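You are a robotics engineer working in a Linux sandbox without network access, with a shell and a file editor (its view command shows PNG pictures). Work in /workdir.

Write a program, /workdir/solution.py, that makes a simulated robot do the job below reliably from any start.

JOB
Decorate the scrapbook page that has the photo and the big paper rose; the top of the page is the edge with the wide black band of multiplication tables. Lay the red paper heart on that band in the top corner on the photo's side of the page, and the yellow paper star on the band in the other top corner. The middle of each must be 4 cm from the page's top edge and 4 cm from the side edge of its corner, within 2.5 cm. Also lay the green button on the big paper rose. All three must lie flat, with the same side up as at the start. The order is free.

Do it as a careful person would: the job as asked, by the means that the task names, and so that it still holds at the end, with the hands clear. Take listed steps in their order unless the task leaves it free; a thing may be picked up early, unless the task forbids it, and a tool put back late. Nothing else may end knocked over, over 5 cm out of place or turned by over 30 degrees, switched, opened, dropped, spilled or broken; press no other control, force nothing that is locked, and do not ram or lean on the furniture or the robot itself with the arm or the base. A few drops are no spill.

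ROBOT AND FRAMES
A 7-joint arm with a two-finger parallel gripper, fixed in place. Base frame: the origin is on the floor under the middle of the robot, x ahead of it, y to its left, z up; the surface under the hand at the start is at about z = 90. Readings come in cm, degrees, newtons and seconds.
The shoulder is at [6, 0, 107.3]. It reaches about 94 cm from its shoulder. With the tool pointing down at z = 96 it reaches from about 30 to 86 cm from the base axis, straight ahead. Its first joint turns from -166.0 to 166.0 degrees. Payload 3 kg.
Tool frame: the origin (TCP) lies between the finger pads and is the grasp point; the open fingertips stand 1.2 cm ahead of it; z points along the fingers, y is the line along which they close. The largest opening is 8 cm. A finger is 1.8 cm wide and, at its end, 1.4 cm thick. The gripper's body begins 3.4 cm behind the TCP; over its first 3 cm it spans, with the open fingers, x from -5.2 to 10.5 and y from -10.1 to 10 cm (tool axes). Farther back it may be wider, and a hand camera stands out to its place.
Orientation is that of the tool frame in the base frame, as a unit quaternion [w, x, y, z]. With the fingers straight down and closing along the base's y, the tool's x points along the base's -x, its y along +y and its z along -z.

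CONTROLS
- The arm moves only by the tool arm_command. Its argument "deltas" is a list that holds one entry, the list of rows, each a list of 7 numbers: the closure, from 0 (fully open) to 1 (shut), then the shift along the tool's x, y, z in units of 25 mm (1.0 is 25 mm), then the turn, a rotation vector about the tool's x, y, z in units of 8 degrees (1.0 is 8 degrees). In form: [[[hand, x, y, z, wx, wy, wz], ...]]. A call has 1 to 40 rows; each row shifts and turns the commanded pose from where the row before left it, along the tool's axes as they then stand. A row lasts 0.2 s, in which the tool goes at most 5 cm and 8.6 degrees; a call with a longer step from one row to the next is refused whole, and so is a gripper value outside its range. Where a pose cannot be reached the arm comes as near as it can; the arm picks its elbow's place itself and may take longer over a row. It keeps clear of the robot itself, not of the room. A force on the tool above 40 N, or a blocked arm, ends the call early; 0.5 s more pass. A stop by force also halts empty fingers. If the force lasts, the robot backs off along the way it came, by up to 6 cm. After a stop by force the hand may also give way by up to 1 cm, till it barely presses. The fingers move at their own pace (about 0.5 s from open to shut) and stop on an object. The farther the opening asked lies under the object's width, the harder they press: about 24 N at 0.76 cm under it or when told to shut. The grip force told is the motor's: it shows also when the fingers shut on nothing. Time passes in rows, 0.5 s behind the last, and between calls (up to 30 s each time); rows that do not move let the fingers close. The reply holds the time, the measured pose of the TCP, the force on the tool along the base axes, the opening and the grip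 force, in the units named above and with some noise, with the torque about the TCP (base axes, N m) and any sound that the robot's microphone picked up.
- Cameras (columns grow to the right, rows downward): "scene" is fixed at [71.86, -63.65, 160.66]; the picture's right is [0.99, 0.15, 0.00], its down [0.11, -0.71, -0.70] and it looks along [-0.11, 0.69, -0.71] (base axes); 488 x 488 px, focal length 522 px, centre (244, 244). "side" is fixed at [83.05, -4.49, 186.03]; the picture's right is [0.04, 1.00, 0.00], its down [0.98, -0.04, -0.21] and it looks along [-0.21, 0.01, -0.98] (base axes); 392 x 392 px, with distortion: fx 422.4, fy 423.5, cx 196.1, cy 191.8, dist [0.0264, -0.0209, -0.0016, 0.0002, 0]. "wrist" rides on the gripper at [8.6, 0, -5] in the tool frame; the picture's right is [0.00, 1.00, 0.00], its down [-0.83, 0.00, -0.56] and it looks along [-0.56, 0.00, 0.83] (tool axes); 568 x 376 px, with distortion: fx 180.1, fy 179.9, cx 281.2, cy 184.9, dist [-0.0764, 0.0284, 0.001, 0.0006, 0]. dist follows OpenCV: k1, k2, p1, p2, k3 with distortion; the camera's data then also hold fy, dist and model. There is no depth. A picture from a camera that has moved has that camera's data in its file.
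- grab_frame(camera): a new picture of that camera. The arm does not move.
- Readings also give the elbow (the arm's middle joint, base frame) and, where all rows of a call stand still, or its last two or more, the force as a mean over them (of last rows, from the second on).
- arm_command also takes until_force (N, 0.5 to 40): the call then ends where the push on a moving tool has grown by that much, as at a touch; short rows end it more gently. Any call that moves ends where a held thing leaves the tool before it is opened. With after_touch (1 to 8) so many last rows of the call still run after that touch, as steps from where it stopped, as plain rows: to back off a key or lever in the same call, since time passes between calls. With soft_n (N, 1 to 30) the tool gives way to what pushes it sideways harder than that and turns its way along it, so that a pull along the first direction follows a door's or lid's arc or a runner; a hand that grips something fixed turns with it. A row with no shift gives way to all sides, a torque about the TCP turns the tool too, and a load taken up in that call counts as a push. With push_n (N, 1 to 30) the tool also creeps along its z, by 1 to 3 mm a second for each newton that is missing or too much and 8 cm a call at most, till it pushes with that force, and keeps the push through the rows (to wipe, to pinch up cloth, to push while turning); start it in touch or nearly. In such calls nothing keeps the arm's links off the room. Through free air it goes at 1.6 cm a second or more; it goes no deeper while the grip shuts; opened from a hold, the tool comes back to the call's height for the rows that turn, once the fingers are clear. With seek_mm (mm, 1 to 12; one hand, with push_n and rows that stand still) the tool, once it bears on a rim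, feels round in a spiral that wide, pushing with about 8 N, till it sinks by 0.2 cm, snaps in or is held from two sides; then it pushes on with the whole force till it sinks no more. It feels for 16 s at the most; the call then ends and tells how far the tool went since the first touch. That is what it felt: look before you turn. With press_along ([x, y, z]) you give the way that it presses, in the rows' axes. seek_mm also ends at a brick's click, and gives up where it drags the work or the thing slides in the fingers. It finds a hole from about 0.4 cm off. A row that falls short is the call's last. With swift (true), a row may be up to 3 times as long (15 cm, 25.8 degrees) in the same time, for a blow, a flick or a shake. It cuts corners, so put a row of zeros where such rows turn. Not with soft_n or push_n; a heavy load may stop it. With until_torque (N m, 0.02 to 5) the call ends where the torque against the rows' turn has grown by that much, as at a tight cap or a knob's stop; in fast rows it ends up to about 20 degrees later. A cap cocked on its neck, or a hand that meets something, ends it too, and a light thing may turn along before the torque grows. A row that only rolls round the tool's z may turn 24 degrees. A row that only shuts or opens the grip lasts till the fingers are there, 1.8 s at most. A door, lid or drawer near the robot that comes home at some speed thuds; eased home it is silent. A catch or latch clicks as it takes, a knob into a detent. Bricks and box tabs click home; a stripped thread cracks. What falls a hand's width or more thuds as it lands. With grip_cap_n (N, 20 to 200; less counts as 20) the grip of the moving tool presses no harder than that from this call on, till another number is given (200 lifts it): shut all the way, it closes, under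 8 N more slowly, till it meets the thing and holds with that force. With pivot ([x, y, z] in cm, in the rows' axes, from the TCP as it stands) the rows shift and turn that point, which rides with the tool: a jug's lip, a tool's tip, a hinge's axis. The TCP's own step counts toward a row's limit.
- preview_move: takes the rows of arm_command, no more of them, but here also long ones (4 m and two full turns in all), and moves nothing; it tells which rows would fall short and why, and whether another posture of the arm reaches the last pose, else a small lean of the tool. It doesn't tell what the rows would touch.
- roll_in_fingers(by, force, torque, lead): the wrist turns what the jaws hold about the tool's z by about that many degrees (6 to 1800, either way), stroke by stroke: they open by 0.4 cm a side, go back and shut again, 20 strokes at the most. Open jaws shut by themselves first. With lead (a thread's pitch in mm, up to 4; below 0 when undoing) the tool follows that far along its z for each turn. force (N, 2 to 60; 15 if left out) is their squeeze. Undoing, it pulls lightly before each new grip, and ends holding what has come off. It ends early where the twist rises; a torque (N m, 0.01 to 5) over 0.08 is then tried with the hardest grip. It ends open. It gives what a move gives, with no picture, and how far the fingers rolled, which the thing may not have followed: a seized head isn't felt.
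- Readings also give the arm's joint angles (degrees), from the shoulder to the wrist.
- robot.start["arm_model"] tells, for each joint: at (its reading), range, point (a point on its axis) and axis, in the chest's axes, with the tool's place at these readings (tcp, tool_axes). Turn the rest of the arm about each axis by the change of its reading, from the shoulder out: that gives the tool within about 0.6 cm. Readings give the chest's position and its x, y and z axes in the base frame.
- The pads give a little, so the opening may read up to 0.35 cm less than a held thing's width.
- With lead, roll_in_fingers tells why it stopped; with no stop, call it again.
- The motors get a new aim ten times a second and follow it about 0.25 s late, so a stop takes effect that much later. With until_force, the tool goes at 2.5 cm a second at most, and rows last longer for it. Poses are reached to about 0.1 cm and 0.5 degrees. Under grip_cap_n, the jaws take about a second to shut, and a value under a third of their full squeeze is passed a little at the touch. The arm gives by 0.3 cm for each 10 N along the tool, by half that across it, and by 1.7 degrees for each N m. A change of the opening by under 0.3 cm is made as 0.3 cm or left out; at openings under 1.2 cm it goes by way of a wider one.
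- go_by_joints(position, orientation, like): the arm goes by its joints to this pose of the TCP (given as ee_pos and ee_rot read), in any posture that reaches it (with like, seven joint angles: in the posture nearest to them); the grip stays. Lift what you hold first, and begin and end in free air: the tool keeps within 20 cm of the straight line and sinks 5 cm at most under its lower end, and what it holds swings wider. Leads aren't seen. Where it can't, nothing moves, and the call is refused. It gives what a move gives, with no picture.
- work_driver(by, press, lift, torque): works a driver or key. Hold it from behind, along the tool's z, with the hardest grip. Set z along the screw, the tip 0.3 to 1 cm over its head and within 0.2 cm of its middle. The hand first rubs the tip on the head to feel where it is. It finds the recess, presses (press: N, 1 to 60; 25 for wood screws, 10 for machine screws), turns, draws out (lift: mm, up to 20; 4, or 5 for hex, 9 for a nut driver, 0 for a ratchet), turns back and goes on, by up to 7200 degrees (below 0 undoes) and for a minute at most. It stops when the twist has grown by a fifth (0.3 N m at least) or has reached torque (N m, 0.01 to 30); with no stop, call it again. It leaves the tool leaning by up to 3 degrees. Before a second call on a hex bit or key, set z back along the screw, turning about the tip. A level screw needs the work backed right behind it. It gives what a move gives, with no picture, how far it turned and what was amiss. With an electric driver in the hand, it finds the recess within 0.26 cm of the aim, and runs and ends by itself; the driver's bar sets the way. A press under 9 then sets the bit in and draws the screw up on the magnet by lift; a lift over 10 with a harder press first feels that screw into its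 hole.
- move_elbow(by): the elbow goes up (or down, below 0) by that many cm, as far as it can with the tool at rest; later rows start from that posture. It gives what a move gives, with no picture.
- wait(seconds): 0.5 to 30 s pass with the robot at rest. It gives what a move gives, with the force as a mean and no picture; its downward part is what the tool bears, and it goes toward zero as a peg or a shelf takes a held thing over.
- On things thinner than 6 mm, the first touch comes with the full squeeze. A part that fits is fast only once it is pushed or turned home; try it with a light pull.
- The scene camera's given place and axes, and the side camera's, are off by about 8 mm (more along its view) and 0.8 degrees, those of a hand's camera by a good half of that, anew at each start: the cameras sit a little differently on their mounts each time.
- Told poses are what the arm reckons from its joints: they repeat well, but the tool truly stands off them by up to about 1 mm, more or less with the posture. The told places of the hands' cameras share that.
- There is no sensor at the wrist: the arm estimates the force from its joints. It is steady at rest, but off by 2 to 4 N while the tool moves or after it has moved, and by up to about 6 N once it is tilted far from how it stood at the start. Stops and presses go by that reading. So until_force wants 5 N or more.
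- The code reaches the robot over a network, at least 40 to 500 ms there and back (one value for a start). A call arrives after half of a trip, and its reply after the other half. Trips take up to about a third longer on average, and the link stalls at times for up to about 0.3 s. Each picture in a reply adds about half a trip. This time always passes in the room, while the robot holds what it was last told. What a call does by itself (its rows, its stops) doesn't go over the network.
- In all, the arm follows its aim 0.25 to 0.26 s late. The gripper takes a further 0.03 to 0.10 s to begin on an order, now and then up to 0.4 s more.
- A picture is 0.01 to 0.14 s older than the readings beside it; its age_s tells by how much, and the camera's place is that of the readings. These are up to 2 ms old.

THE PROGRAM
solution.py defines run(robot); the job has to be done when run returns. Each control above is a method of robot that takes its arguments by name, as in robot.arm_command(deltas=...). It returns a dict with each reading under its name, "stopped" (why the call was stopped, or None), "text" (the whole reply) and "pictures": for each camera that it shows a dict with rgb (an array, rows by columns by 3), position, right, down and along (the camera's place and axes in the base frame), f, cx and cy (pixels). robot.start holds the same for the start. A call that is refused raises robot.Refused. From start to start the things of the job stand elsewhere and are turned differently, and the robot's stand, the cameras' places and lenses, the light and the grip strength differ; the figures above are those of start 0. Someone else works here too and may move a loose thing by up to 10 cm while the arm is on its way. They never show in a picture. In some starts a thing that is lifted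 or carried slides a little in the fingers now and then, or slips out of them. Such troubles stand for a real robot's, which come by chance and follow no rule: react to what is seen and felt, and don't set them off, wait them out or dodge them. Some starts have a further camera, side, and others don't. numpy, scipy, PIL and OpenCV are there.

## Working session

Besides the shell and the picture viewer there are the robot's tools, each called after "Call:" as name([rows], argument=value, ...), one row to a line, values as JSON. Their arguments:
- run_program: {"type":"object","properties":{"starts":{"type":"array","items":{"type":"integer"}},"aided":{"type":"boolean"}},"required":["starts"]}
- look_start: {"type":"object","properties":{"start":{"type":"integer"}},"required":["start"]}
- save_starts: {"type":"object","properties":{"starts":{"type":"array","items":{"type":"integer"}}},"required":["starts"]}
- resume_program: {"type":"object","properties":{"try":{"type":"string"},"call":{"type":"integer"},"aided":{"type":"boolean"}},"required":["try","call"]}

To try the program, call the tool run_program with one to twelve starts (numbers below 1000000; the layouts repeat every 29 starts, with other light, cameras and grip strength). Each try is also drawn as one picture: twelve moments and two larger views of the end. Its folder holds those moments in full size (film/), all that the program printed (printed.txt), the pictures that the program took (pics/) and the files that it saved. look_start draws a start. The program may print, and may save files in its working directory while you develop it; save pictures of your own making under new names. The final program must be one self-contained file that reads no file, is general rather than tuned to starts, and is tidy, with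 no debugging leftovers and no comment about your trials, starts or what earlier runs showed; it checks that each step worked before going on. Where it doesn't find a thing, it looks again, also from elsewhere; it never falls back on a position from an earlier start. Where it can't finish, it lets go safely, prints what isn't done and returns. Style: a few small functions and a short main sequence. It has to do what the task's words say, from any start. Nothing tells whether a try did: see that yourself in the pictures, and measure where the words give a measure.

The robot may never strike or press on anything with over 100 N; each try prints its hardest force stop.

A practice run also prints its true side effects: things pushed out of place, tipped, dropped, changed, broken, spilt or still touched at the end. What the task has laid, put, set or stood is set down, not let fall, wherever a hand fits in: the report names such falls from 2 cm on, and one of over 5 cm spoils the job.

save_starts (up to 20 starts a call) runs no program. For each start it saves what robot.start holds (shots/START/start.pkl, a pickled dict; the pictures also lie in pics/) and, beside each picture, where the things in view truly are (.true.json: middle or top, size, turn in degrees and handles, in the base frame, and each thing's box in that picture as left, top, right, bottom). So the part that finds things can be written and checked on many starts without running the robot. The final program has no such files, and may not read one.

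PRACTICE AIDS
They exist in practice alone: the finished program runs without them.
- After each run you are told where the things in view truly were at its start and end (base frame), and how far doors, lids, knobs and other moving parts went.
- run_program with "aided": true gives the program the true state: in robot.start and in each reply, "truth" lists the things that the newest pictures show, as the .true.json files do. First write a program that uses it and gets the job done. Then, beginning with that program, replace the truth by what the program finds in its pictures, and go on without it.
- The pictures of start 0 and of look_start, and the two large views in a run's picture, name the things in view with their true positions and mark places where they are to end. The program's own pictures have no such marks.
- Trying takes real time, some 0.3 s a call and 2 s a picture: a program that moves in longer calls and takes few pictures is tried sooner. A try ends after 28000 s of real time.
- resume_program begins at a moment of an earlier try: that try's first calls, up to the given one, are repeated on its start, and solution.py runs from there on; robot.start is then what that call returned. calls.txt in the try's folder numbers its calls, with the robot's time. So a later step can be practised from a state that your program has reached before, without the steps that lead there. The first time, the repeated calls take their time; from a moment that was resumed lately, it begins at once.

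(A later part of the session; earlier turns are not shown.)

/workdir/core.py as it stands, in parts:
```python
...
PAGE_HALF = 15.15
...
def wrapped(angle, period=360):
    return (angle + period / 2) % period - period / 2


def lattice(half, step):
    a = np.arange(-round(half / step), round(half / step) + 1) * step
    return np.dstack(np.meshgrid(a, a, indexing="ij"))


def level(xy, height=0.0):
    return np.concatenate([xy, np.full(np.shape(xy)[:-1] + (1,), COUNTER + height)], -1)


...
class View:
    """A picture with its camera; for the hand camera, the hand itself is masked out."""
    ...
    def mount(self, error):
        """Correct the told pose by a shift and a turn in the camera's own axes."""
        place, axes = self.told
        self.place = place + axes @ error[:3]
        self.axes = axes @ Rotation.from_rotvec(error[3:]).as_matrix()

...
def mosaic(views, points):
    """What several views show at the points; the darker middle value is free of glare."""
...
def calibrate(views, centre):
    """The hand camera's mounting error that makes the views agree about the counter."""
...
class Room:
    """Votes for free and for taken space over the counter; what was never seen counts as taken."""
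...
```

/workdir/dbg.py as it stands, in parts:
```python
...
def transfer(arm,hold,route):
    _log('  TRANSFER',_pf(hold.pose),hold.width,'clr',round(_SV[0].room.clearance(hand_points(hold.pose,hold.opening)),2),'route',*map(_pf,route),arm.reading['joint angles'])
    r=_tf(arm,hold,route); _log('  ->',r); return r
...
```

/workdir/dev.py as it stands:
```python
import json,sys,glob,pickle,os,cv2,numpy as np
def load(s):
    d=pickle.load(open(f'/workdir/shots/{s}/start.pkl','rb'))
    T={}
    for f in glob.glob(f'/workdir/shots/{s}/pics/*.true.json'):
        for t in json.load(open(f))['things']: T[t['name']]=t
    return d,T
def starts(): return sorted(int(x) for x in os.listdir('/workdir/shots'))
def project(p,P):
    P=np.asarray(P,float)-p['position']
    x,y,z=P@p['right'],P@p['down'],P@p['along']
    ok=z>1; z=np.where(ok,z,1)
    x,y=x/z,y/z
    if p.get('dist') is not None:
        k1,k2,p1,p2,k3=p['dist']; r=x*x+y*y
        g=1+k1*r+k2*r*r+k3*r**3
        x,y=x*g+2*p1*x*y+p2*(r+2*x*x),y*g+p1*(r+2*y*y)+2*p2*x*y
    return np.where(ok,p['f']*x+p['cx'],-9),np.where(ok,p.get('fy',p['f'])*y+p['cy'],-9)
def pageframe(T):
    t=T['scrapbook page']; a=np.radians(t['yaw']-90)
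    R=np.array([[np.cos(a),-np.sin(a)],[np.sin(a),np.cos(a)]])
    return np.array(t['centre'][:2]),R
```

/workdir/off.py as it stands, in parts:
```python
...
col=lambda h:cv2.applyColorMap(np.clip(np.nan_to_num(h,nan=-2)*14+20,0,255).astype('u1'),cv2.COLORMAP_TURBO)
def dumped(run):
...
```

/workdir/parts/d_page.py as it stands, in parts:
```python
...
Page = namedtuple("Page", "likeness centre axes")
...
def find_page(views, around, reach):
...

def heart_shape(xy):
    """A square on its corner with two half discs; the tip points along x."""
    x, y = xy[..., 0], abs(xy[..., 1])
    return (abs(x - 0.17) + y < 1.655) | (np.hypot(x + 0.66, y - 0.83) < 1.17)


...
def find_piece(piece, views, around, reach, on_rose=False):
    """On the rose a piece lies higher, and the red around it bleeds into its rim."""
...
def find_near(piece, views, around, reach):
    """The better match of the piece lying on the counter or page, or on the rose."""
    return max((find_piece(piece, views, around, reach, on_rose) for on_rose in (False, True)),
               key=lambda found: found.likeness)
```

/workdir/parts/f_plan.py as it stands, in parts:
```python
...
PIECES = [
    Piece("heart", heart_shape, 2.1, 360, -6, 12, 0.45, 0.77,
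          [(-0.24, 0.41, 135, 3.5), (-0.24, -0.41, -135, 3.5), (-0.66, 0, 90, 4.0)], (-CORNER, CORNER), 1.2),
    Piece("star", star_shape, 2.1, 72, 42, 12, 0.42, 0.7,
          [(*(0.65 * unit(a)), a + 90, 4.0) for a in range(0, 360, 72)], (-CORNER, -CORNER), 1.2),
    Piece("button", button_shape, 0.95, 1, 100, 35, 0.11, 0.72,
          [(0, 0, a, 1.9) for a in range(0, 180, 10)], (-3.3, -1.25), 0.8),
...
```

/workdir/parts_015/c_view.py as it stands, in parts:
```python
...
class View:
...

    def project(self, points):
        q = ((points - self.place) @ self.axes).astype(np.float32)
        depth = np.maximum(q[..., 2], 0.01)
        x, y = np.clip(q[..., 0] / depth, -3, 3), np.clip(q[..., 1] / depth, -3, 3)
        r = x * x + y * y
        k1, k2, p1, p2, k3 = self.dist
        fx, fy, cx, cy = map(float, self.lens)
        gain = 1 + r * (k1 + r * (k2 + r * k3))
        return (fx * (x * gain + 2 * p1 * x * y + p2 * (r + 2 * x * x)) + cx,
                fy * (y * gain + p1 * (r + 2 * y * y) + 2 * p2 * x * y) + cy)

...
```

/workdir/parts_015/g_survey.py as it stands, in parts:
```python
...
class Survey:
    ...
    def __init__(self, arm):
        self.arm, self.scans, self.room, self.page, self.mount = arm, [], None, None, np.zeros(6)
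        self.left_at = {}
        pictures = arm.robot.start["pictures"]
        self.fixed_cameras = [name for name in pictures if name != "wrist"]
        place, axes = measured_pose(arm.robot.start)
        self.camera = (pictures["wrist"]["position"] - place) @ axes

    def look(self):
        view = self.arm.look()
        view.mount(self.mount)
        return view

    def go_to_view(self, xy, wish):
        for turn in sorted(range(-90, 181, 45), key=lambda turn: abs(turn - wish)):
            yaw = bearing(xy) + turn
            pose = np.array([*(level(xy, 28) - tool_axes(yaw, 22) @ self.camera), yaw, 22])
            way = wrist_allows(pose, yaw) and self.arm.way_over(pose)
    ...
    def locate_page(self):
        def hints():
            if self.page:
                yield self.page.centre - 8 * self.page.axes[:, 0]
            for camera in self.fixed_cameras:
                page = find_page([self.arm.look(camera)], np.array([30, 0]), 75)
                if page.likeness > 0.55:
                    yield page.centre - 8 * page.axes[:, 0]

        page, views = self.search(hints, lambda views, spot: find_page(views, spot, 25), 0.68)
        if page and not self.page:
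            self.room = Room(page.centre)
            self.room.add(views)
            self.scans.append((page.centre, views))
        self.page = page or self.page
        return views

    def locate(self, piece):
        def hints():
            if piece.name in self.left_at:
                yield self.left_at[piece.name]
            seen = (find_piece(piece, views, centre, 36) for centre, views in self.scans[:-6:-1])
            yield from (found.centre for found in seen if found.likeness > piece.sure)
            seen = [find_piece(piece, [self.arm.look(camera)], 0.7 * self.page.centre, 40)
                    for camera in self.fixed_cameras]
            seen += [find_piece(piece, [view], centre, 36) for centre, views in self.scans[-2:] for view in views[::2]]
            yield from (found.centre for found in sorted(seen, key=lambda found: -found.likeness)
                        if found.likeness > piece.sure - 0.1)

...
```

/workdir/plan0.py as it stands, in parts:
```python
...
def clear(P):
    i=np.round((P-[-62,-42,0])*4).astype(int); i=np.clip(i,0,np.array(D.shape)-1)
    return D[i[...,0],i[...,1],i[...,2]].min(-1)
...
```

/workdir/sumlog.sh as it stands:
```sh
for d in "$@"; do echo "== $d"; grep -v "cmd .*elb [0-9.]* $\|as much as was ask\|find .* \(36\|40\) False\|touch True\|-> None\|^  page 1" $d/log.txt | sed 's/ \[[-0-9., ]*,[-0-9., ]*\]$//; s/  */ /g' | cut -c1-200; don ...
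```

```bash
cd /workdir && cat > t17.py <<'E'
from off import *
np.set_printoptions(precision=2,suppress=True,linewidth=220)
ims=[]
def hsv(c): return cv2.cvtColor(np.float32([[c]])/255,cv2.COLOR_RGB2HSV)[0,0]
for run in ('014_start11','014_start18','015_start19','015_start6','015_start9','016_start17','016_start7','016_start5','016_start4'):
    S,room,page=dumped(run); V=S[-1][1]
    if run=='016_start4':
        V=[]
        fs=sorted(glob.glob(f'runs/{run}/pics/*wrist.json')); print(len(fs),fs[:2],open(fs[0]).read()[:600]); break
    P=lambda xy:page.centre+xy@page.axes.T
    f=find_near(PIECES[2],V,P(np.array([-3.3,-1.25])),2)
    b=np.median(mosaic(V,level(f.centre+lattice(.35,.05),.9)).reshape(-1,3),0)
    im=mosaic(V,level(P(lattice(15,.12))))
    w=im.reshape(-1,3).astype(float); g=w[:,1]; white=w[(g>np.percentile(g,80))&(g<np.percentile(g,95))].mean(0)
    print(run,round(f.likeness,2),'button',b,hsv(b),'white',white,'norm',hsv(b/white*200))
    ims.append(im)
cv2.imwrite('m.png',np.vstack([np.hstack(ims[:4]),np.hstack(ims[4:8])])[...,::-1])
E
python t17.py; ls runs/016_start4/pics | sed -n '1,6p'; grep -n grab_frame runs/016_start4/calls.txt | awk '{print $1,$2}' | tr '\n' ' ' | cut -c1-1800
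```

```text
014_start11 0.9 button [125. 134. 100.] [75.88  0.25  0.53] white [249.65 219.37 197.32] norm [123.32   0.18   0.48]
014_start18 0.95 button [120. 140. 117.] [112.17   0.16   0.55] white [230.21 218.61 214.49] norm [132.19   0.19   0.5 ]
015_start19 0.91 button [126. 143. 109.] [90.    0.24  0.56] white [233.04 212.41 200.95] norm [120.79   0.2    0.53]
015_start6 0.92 button [109. 122.  92.] [86.    0.25  0.48] white [210.47 193.73 180.16] norm [116.35   0.19   0.49]
015_start9 0.89 button [107. 118.  83.] [78.86  0.3   0.46] white [222.04 195.4  174.2 ] norm [117.45   0.21   0.47]
016_start17 0.93 button [125. 135. 107.] [81.43  0.21  0.53] white [225.94 202.32 184.52] norm [134.02   0.17   0.52]
016_start7 0.88 button [123. 137. 101.] [83.33  0.26  0.54] white [233.96 210.   192.77] norm [119.16   0.2    0.51]
016_start5 0.95 button [104. 121.  90.] [92.9   0.26  0.47] white [207.44 184.82 169.52] norm [131.57   0.23   0.51]
250 ['runs/016_start4/pics/000_wrist.json', 'runs/016_start4/pics/006_wrist.json'] {"position": [33.17, 5.01, 123.88], "right": [0.0001, 1.0, 0.0001], "down": [0.826, -0.0001, 0.5637], "along": [0.5637, 0.0, -0.826], "f": 180.1, "cx": 281.2, "cy": 184.9, "fy": 179.9, "dist": [-0.0764, 0.0284, 0.001, 0.0006, 0], "model": "radial", "age_s": 0.054}
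000_scene.json
000_scene.png
000_side.json
000_side.png
000_wrist.json
000_wrist.png
1:1 0.1 5:5 8.2 8:8 10.9 13:13 13.2 21:21 23.3 24:24 25.3 27:27 27.8 30:30 30.2 33:33 32.7 36:36 35.7 40:40 51.3 43:43 53.0 46:46 54.9 49:49 56.5 52:52 58.3 55:55 60.0 58:58 61.9 61:61 63.6 64:64 65.3 69:69 83.0 83:83 119.2 86:86 121.2 89:89 122.8 92:92 124.6 95:95 126.4 98:98 128.1 101:101 129.8 104:104 131.5 107:107 133.3 112:112 151.8 126:126 176.2 129:129 177.9 132:132 179.6 135:135 181.3 138:138 183.0 141:141 184.7 146:146 187.8 151:151 189.9 156:156 192.0 161:161 212.4 175:175 242.8 178:178 244.7 181:181 247.0 188:188 250.9 195:195 254.1 202:202 256.6 213:213 261.3 224:224 264.4 235:235 267.7 241:241 299.9 251:251 321.7 256:256 323.7 261:261 325.7 276:276 339.1 283:283 352.2 288:288 354.5 303:303 369.0 316:316 372.4 331:331 377.3 336:336 395.9 347:347 407.6 356:356 410.4 365:365 413.1 380:380 426.5 391:391 440.2 400:400 443.5 415:415 457.9 428:428 461.5 441:441 465.9 447:447 488.5 461:461 518.2 464:464 519.9 467:467 521.6 470:470 523.2 473:473 525.0 476:476 526.6 483:483 530.2 490:490 532.5 497:497 535.1 505:505 556.8 510:510 558.8 515:515 560.8 530:530 574.2 543:543 577.7 556:556 581.0 569:569 585.3 582:582 588.7 597:597 593.5 609:609 617.7 618:618 620.6 627:627 623.4 642:642 637.1 653:653 651.2 668:668 665.3 681:681 668.7 694:694 672.2 709:709 677.0 710:710 686.1 711:711 686.8 715:715 696.4 718:718 698.3 721:721 700.2 724:724 702.0 727:727 703.6 730:730 705.3 733:733 707.1 736:736 708.8 739:739 710.5 740:740 719.6 741:741 720.1 745:745 730.7 748:748 732.4 751:751 734.9 756:756 737.8 759:759 740.2 762:762 742.2 767:767 745.7 772:772 747.9 777:777 750.0 778:778 759.2 779:779 759.8 783:783 769.1 786:786 770.9 789:789 772.7 792:792 775.3 795:795 777.1 798:798 779.5 801:801 781.3 804:804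 784.0 807:807 785.9 808:808 795.3 809:809 795.9 813:813 804.8 816:816 806.5 819:
```

View /workdir/m.png

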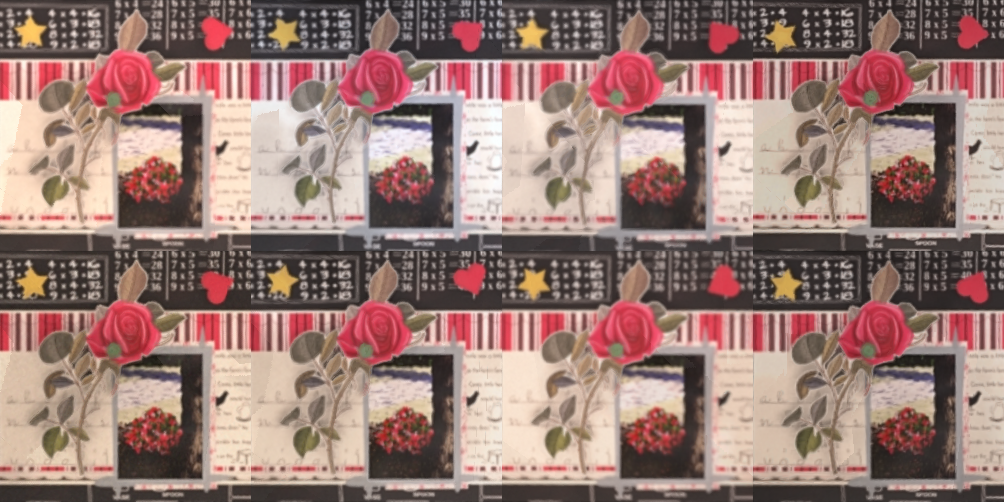

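```bash
cd /workdir && cat >> off.py <<'E'
def pics(run,ns,cam='wrist'):
    V=[]
    for n in ns:
        f=f'runs/{run}/pics/{n:03d}_{cam}'
        d=json.load(open(f+'.json')); d['rgb']=cv2.imread(f+'.png')[...,::-1]; v=View(d)
        if cam=='wrist': v.clear[int(.8*376):]=0; v.clear[215:,240:325]=0
        V.append(v)
    return V
E
ls runs/016_start4/pics | grep "wrist.png" | tr '\n' ' ' | cut -c1-1400; cat > t18.py <<'E'
from off import *
np.set_printoptions(precision=2,suppress=True,linewidth=220)
def hsv(c): return cv2.cvtColor(np.float32([[c]])/255,cv2.COLOR_RGB2HSV)[0,0]
run='016_start4'
ns=sorted(int(os.path.basename(f)[:-11]) for f in glob.glob(f'runs/{run}/pics/*wrist.json'))
V=pics(run,ns[65:74]); c,R=pageframe(load(4)[1]); calibrate(V,c)
P=lambda xy:c+xy@R.T
f=find_near(PIECES[2],V,P(np.array([-3.3,-1.25])),2)
b=np.median(mosaic(V,level(f.centre+lattice(.35,.05),.9)).reshape(-1,3),0)
im=mosaic(V,level(P(lattice(15,.06))))
w=im.reshape(-1,3).astype(float); g=w[:,1]; white=w[(g>np.percentile(g,80))&(g<np.percentile(g,95))].mean(0)
print(run,round(f.likeness,2),'button',b,hsv(b),'white',white,'norm',hsv(b/white*200))
cv2.imwrite('m.png',im[...,::-1])
E
python t18.py
```

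```text
000_wrist.png 006_wrist.png 009_wrist.png 015_wrist.png 024_wrist.png 027_wrist.png 030_wrist.png 034_wrist.png 037_wrist.png 041_wrist.png 046_wrist.png 049_wrist.png 053_wrist.png 056_wrist.png 059_wrist.png 063_wrist.png 066_wrist.png 069_wrist.png 073_wrist.png 080_wrist.png 099_wrist.png 1001_wrist.png 1004_wrist.png 1007_wrist.png 1010_wrist.png 1016_wrist.png 1019_wrist.png 1022_wrist.png 1027_wrist.png 102_wrist.png 1032_wrist.png 1037_wrist.png 1052_wrist.png 105_wrist.png 1065_wrist.png 1078_wrist.png 1085_wrist.png 108_wrist.png 1090_wrist.png 1095_wrist.png 1104_wrist.png 1113_wrist.png 1122_wrist.png 112_wrist.png 1137_wrist.png 1150_wrist.png 115_wrist.png 1163_wrist.png 1167_wrist.png 1170_wrist.png 1173_wrist.png 1180_wrist.png 1188_wrist.png 118_wrist.png 1195_wrist.png 1202_wrist.png 1209_wrist.png 121_wrist.png 1220_wrist.png 1226_wrist.png 1229_wrist.png 1232_wrist.png 1235_wrist.png 1238_wrist.png 1241_wrist.png 1244_wrist.png 1247_wrist.png 1250_wrist.png 1256_wrist.png 1259_wrist.png 125_wrist.png 1262_wrist.png 1271_wrist.png 1276_wrist.png 1281_wrist.png 1290_wrist.png 1299_wrist.png 1308_wrist.png 1314_wrist.png 1317_wrist.png 1320_wrist.png 1323_wrist.png 1326_wrist.png 1329_wrist.png 132_wrist.png 1332_wrist.png 1335_wrist.png 1338_wrist.png 1344_wrist.png 1347_wrist.png 1350_wrist.png 1355_wrist.png 1360_wrist.png 1365_wrist.png 1370_wrist.png 1375_
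016_start4 0.0 button [227.  68.  79.] [355.85   0.7    0.89] white [246.53 198.15 168.31] norm [346.89   0.63   0.72]
```

View /workdir/m.png

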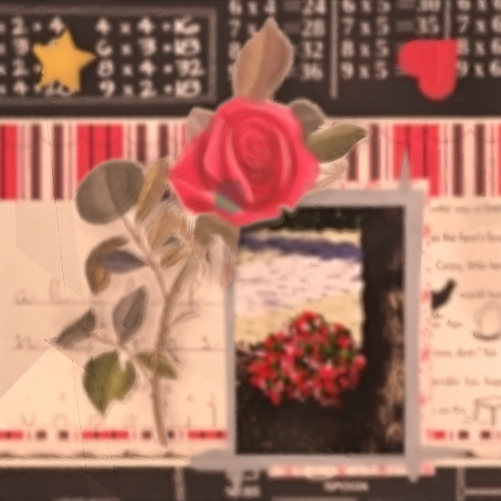

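```bash
cd /workdir && python - <<'E'
def edit(p,*pairs):
    s=open(p).read()
    for a,b in pairs:
        assert a in s,(p,a)
        s=s.replace(a,b)
    open(p,'w').write(s)
edit('parts/c_view.py',
('''    def project(self, points):''','''    def balance(self, paper):
        """Take out the colour cast, given how white paper looks to this camera."""
        self.rgb = np.clip(self.rgb * (210 / paper), 0, 255).astype(np.uint8)
        return self

    def project(self, points):'''))
edit('parts/d_page.py',
('''def heart_shape(xy):''','''def paper_colour(views, page):
    colours = mosaic(views, level(page.centre + lattice(PAGE_HALF, 0.3) @ page.axes.T)).reshape(-1, 3)
    light = colours[np.argsort(colours[:, 1])][int(0.75 * len(colours)):int(0.92 * len(colours))]
    return np.maximum(light.mean(0), 60)


def heart_shape(xy):'''))
E
cat > t19.py <<'E'
from off import *
np.set_printoptions(precision=2,suppress=True,linewidth=220)
def hsv(c):
    h,s,v=cv2.cvtColor(np.float32([[c]])/255,cv2.COLOR_RGB2HSV)[0,0]; return np.array([wrapped(h),s*v])
def sets():
    for run in ('014_start11','014_start18','015_start19','015_start6','015_start9','016_start17','016_start7','016_start5'):
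        S,room,page=dumped(run); yield run,S[-1][1],page
    run='016_start4'; ns=sorted(int(os.path.basename(f)[:-11]) for f in glob.glob(f'runs/{run}/pics/*wrist.json'))
    V=pics(run,ns[69:78]); c,R=pageframe(load(4)[1]); calibrate(V,c); yield run,V,Page(1,c,R)
if __name__=='__main__':
  for run,V,page in sets():
    w=paper_colour(V,page); V=[v.balance(w) for v in V]; out=[]
    for p in PIECES:
        q=page.centre+page.axes@p.goal
        if p.name=='button': q=find_near(p._replace(hue=120),V,q,2).centre
        out.append(hsv(np.median(mosaic(V,level(q+lattice(.35,.05),.9 if p.name=='button' else .3)).reshape(-1,3),0)))
    print(run,w,*out)
  for cam in ('scene','side'):
    for s in starts():
        d,T=load(s); c,R=pageframe(T); v=View(d['pictures'][cam]); page=Page(1,c,R)
        w=paper_colour([v],page); v.balance(w); out=[]
        for p,n in zip(PIECES,('paper heart','paper star','button')):
            f=find_piece(p._replace(hue=p.hue+(20 if n=='button' else 0),hue_range=p.hue_range*1.5),[v],np.array(T[n]['centre'][:2]),2.5)
            out.append(hsv(np.median(mosaic([v],level(f.centre+lattice(.3,.05),.3)).reshape(-1,3),0)) if f.likeness>.45 else '-')
        print(cam,s,w.round(),*out)
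E
python t19.py
```

```text
014_start11 [244.88 213.1  191.02] [-11.41   0.56] [50.47  0.42] [124.8   0.1]
014_start18 [224.03 211.08 206.39] [-11.19   0.53] [47.65  0.4 ] [135.56   0.11]
015_start19 [227.11 205.32 193.41] [-10.95   0.49] [47.59  0.45] [125.81   0.12]
015_start6 [207.06 188.14 175.3 ] [-10.83   0.52] [46.79  0.43] [120.    0.1]
015_start9 [215.97 188.86 168.09] [-9.72  0.56] [47.18  0.46] [117.78   0.11]
016_start17 [220.5  196.07 178.89] [-11.49   0.55] [48.44  0.43] [134.4   0.1]
016_start7 [228.16 202.65 185.78] [-10.22   0.53] [45.66  0.44] [122.14   0.11]
016_start5 [202.05 178.82 162.92] [-11.57   0.55] [48.21  0.44] [132.35   0.13]
016_start4 [246.13 196.41 166.74] [-9.12  0.49] [45.39  0.45] [115.71   0.11]
scene 0 [249. 231. 219.] [-8.7   0.54] [47.06  0.4 ] [98.    0.12]
scene 1 [248. 231. 218.] [-9.05  0.49] [42.12  0.41] [115.71   0.11]
scene 2 [238. 222. 208.] [-9.92  0.5 ] [45.98  0.42] [122.22   0.11]
scene 3 [250. 235. 214.] [-7.14  0.49] [44.07  0.44] [106.67   0.11]
scene 4 [252. 242. 223.] [-8.94  0.55] [42.69  0.41] [95.17  0.11]
scene 5 [248. 245. 234.] [-9.47  0.52] [45.56  0.42] [115.56   0.11]
scene 6 [249. 232. 218.] [-8.57  0.47] [42.16  0.44] [113.57   0.11]
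scene 7 [246. 223. 204.] [-7.37  0.45] [44.6   0.44] [113.57   0.11]
scene 8 [250. 233. 215.] [-9.    0.55] [43.68  0.45] [111.43   0.11]
scene 9 [237. 210. 184.] [-9.58  0.47] [45.79  0.45] [117.93   0.11]
scene 10 [249. 245. 236.] [-9.5   0.55] [47.22  0.42] [127.5    0.09]
scene 11 [252. 239. 223.] [-7.79  0.51] [41.9   0.45] [105.     0.09]
scene 12 [243. 219. 203.] [-9.57  0.54] [43.39  0.44] [117.93   0.11]
scene 13 [244. 230. 218.] [-10.77   0.46] [44.86  0.42] [127.74   0.12]
scene 14 [252. 243. 232.] [-10.07   0.56] [44.6   0.44] [112.     0.12]
scene 15 [250. 240. 227.] [-8.64  0.46] [44.3   0.42] [100.     0.12]
scene 16 [233. 214. 198.] [-8.78  0.48] [43.09  0.43] [117.78   0.11]
scene 17 [237. 209. 190.] [-8.57  0.47] [45.56  0.42] [126.     0.12]
scene 18 [246. 232. 218.] [-9.92  0.52] [42.7   0.44] [113.57   0.11]
scene 19 [251. 240. 235.] [-9.71  0.53] [42.7   0.44] [116.47   0.07]
side 0 [248. 239. 230.] [-9.23  0.51] [46.47  0.4 ] [102.22   0.11]
side 1 [250. 237. 221.] [-8.89  0.53] [40.54  0.44] [110.4   0.1]
side 2 [212. 195. 183.] [-10.22   0.53] [46.91  0.43] [150.     0.09]
side 3 [247. 217. 197.] [-9.11  0.44] [45.69  0.43] [128.57   0.11]
side 4 [252. 245. 229.] [-8.57  0.55] [43.93  0.44] [105.     0.06]
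side 5 [242. 208. 190.] [-9.77  0.51] [46.24  0.43] [124.8   0.1]
side 6 [251. 243. 234.] [-8.87  0.45] [40.    0.44] [110.4   0.1]
side 7 [231. 220. 210.] [-8.64  0.46] [45.69  0.43] [120.     0.09]
side 8 [217. 207. 198.] [-9.26  0.53] [46.6  0.4] [120.     0.09]
side 9 [239. 220. 201.] [-10.17   0.46] [45.41  0.44] [130.59   0.07]
side 10 [243. 229. 214.] [-10.22   0.53] [45.98  0.42] [136.8   0.1]
side 11 [246. 230. 214.] [-8.85  0.48] [44.44  0.42] [117.     0.08]
side 12 [244. 220. 200.] [-10.3    0.53] [44.3   0.42] [122.4   0.1]
side 13 [232. 214. 204.] [-10.82   0.48] [46.11  0.42] [167.37   0.07]
side 14 [231. 214. 202.] [-10.67   0.53] [46.11  0.42] [130.34   0.11]
side 15 [247. 228. 211.] [-8.85  0.48] [45.85  0.42] [113.57   0.11]
side 16 [239. 225. 212.] [-9.09  0.52] [44.86  0.44] [117.6   0.1]
side 17 [253. 252. 247.] [-7.69  0.46] [42.55  0.43] [116.67   0.07]
side 18 [178. 161. 149.] [-10.07   0.54] [45.91  0.45] [126.43   0.11]
side 19 [251. 242. 232.] [-9.4   0.53] [42.41  0.45] [109.41   0.07]
```

```bash
cd /workdir && cat > ed.py <<'E'
def edit(p,*pairs):
    s=open(p).read()
    for a,b in pairs:
        assert a in s,(p,a)
        s=s.replace(a,b)
    open(p,'w').write(s)
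E
python - <<'E'
from ed import edit
edit('parts/f_plan.py',("2.1, 360, -6, 12, 0.45,","2.1, 360, -10, 12, 0.45,"),("2.1, 72, 42, 12, 0.42,","2.1, 72, 46, 12, 0.4,"),("0.95, 1, 100, 35, 0.11,","0.95, 1, 125, 35, 0.09,"))
edit('parts/g_survey.py',
("        self.left_at = {}\n","        self.paper, self.left_at = None, {}\n"),
('''        view.mount(self.mount)
        return view
''','''        view.mount(self.mount)
        return view.balance(self.paper) if self.page else view

    def overviews(self):
        views = [self.arm.look(camera) for camera in self.fixed_cameras]
        return [view.balance(paper_colour([view], self.page)) for view in views] if self.page else views
'''),
('''            for camera in self.fixed_cameras:
                page = find_page([self.arm.look(camera)], np.array([30, 0]), 75)
''','''            for view in self.overviews():
                page = find_page([view], np.array([30, 0]), 75)
'''),
('''            self.room = Room(page.centre)
''','''            self.paper, self.room = paper_colour(views, page), Room(page.centre)
            views = [view.balance(self.paper) for view in views]
'''),
('''            seen = [find_piece(piece, [self.arm.look(camera)], 0.7 * self.page.centre, 40)
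                    for camera in self.fixed_cameras]
''','''            seen = [find_piece(piece, [view], 0.7 * self.page.centre, 40) for view in self.overviews()]
'''))
E
cat > t20.py <<'E'
from t19 import *
import copy
for run,V,page in sets():
    out=[]
    for g in ((1,1,1),(1.1,.95,.8),(.85,1,1.15),(.6,.6,.6),(1.25,1.25,1.25)):
        W=[copy.copy(v) for v in V]
        for v in W: v.rgb=np.clip(v.rgb*np.array(g),0,255).astype('u1')
        f=find_page(W,page.centre,25); w=paper_colour(W,f); W=[v.balance(w) for v in W]
        out.append('%.2f(%.1f) %s'%(f.likeness,np.linalg.norm(f.centre-page.centre),np.array([find_near(p,W,page.centre+page.axes@p.goal,2).likeness for p in PIECES])))
        if g==(1,1,1):
            out.append('bal %.2f'%find_page(W,page.centre,25).likeness+' false %.2f %.2f'%(find_piece(PIECES[2],W,page.centre+page.axes@(4,35.6),6).likeness,find_page(W,page.centre+page.axes@(0,-42),15).likeness))
    print(run[4:],*out,sep=' | ',flush=True)
E
python t20.py
```

```text
start11 | 0.77(0.0) [0.98 0.96 0.97] | bal 0.75 false 0.54 0.46 | 0.76(0.0) [0.96 0.97 0.9 ] | 0.75(0.0) [0.98 0.96 0.97] | 0.72(0.0) [0.98 0.96 0.97] | 0.73(0.1) [0.91 0.93 0.46]
start18 | 0.78(0.0) [0.96 0.95 0.96] | bal 0.77 false 0.57 0.52 | 0.78(0.0) [0.96 0.95 0.96] | 0.73(0.0) [0.96 0.95 0.97] | 0.71(0.0) [0.96 0.95 0.96] | 0.75(0.0) [0.95 0.98 0.93]
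start19 | 0.79(0.2) [0.95 0.95 0.94] | bal 0.77 false 0.55 0.49 | 0.78(0.2) [0.95 0.96 0.93] | 0.76(0.2) [0.95 0.95 0.94] | 0.72(0.2) [0.95 0.95 0.94] | 0.76(0.2) [0.94 0.96 0.82]
start6 | 0.78(0.0) [0.99 0.97 0.95] | bal 0.76 false 0.48 0.44 | 0.78(0.0) [0.99 0.97 0.95] | 0.74(0.0) [0.99 0.97 0.95] | 0.68(0.0) [0.99 0.97 0.95] | 0.76(0.0) [0.98 0.98 0.91]
start9 | 0.77(0.0) [0.95 0.97 0.96] | bal 0.75 false 0.41 0.47 | 0.75(0.0) [0.95 0.97 0.96] | 0.74(0.0) [0.95 0.97 0.96] | 0.68(0.0) [0.95 0.97 0.96] | 0.74(0.0) [0.93 0.96 0.88]
start17 | 0.78(0.0) [0.98 0.95 0.96] | bal 0.76 false 0.46 0.42 | 0.76(0.0) [0.98 0.96 0.96] | 0.74(0.0) [0.98 0.96 0.97] | 0.69(0.0) [0.98 0.96 0.97] | 0.75(0.1) [0.96 0.98 0.89]
start7 | 0.79(0.0) [0.95 0.98 0.94] | bal 0.77 false 0.64 0.45 | 0.77(0.0) [0.95 0.98 0.93] | 0.76(0.0) [0.95 0.98 0.94] | 0.72(0.0) [0.95 0.98 0.94] | 0.75(0.0) [0.91 0.96 0.72]
start5 | 0.78(0.0) [0.98 0.94 0.98] | bal 0.76 false 0.36 0.43 | 0.77(0.0) [0.98 0.94 0.98] | 0.75(0.0) [0.98 0.94 0.98] | 0.67(0.0) [0.98 0.94 0.98] | 0.77(0.1) [0.98 0.96 0.97]
start4 | 0.78(0.0) [0.97 0.97 0.93] | bal 0.76 false 0.60 0.45 | 0.75(0.1) [0.96 0.98 0.82] | 0.78(0.0) [0.97 0.97 0.93] | 0.72(0.0) [0.97 0.97 0.93] | 0.73(0.1) [0.9  0.97 0.  ]
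```

```bash
cd /workdir && python - <<'E'
from ed import edit
edit('parts/f_plan.py',("0.95, 1, 125, 35, 0.09, 0.72","0.95, 1, 122, 38, 0.09, 0.74"))
edit('parts/g_survey.py',("find_page(views, spot, 25), 0.68)","find_page(views, spot, 25), 0.62)"))
E
cat > t21.py <<'E'
from off import *
import re
ims=[]
for run,s in (('016_start7',7),('015_start9',9),('016_start17',17),('015_start6',6)):
    S,(corner,top),page=dumped(run); c,R=pageframe(load(s)[1])
    g=np.dstack(np.meshgrid(np.arange(-52,-2,.1),np.arange(-40,20,.1),indexing='ij'))
    h=ndimage.map_coordinates(top.astype(float),np.moveaxis((c+g@R.T-corner)/.3,-1,0),order=0)*.3
    im=col(h*1.5)
    for l in open(f'runs/{run}/log.txt'):
        if 'TRANSFER' in l:
            pts=[np.array(x.split(),float) for x in re.findall(r'\[([-0-9. ]+)\]',l.split('route')[1])]
            P=np.array([((p[1]+40)*10,(p[0]+52)*10) for p in pts],np.int32)
            cv2.polylines(im,[P],False,(255,255,255),2); cv2.putText(im,'%.1f/%d'%(pts[0][2]-1.2,pts[0][3]),tuple(map(int,P[0])),0,.5,(255,255,255))
    ims.append(im)
    if s==7: print(h[(52-30)*10:(52-16)*10:10,50:260:10].round(1))
cv2.imwrite('m.png',np.vstack([np.hstack(ims[:2]),np.hstack(ims[2:])]))
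E
python t21.py; sh sumlog.sh runs/015_start9 | grep -A4 "TRANSFER" | head -12
```

```text
[[0.  0.  0.  0.  0.  0.  0.  0.  0.  0.  0.  0.  0.  0.  0.  0.  0.  0.
  0.  0.  0. ]
 [0.  0.  0.  0.  0.  0.  0.  0.  0.  0.  0.  0.  0.  0.  0.  0.  0.  0.
  0.  0.  0. ]
 [0.  0.  0.  0.  0.  0.  0.  0.  0.  0.  0.  0.  0.  0.  0.6 0.9 1.2 1.2
  0.  0.  0. ]
 [0.  0.  0.  0.  0.  0.  0.  0.  0.  0.  0.  0.  0.  0.  1.2 1.5 1.5 1.5
  0.9 0.  0. ]
 [0.  0.  0.  0.  0.  0.  0.  0.  0.  0.  0.  0.  0.  0.  0.9 1.5 1.5 1.5
  1.5 0.  0. ]
 [0.  0.  0.  0.  0.  0.  0.  0.  0.  0.  0.  0.  0.  0.  0.9 1.5 1.5 1.5
  1.2 0.  0. ]
 [1.5 1.5 1.5 1.5 0.  0.  0.  0.  0.  0.  0.  0.  0.  0.  0.6 1.5 1.5 1.5
  1.5 0.  0. ]
 [1.5 1.5 1.5 1.8 1.8 1.8 1.8 1.8 0.  0.  0.  0.  0.  0.  0.  1.2 1.5 1.5
  1.5 0.  0. ]
 [1.5 1.8 1.8 1.8 1.8 1.8 1.8 2.1 2.1 1.8 1.5 0.  0.  0.  0.  1.2 1.5 1.5
  1.2 0.  0. ]
 [2.1 2.1 2.1 2.1 2.1 2.1 2.1 2.1 2.1 2.1 2.1 1.8 1.5 1.2 0.9 0.9 1.2 1.2
  0.9 0.  0. ]
 [2.1 2.1 2.4 2.1 2.1 2.1 2.1 2.1 2.1 2.1 2.1 1.8 1.8 1.5 0.9 0.6 0.  0.6
  0.6 0.  0. ]
 [2.4 2.4 2.4 2.4 2.4 2.4 2.1 2.1 2.1 2.1 2.1 2.1 1.8 1.5 1.5 0.  0.  0.
  0.  0.  0. ]
 [2.4 2.4 2.4 2.4 2.4 2.4 2.4 2.4 2.4 2.1 2.1 2.4 2.4 2.1 2.1 0.  0.  0.
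  0.  0.  0. ]
 [2.4 2.4 2.4 2.4 2.4 2.4 2.4 2.4 2.4 2.4 2.4 2.4 2.4 2.4 2.4 0.  0.  0.
  0.  0.  0. ]]
 TRANSFER [-43.71 -17.03 1.44 95.62 -20. ] 4.0 clr 1.4 route [-43.71 -17.03 1.94 95.62 -20. ] [-43.71 -19.16 1.94 95.62 -20. ]
scan [42.34 15.92] [-43.81 -18.76] 9 t 129.0 cpu 31 pv 35
 find heart 9 6 0.3 0.99 [-43.78 -18.8 ] 141 err [0.09 0.01]
 find heart 9 6 0.8999999999999999 0.9 [-43.81 -18.84] 141 err [ 0.11 -0.04]
 find heart 1 3 0.3 0.99 [-43.86 -18.82] 141 err [ 0.05 -0.05]
 TRANSFER [-43.71 -19.46 1.2 96.3 0. ] 4.0 clr 1.97 route [-43.71 -19.46 3.9 96.3 0. ] [-24.61 -17.96 3.9 96.3 0. ] [-11.08 10.49 3.9 96.3 0. ]
 cmd 40 {'until_force': 12} 168.8 [52.95, 36.82, 93.97] w 3.1 0.1 F [-0.2, -0.4, 1.0] elb 135.0 stopped in row 28: the held thing left the tool; the commanded pose is
 -> it slipped
scan [52.44 37.22] [-21.63 -10.78] 9 t 200.4 cpu 41 pv 63
 find heart 9 6 0.3 0.96 [-22.03 -12.54] 159 err [0.09 0. ]
--
 TRANSFER [-21.55 -12.59 1.2 69.37 0. ] 3.5 clr 1.75 route [-21.55 -12.59 2.6 69.37 0. ] [-16.59 -0.69 2.6 69.37 0. ] [-10.68 11.1 2.6 69.37 0. ]
```

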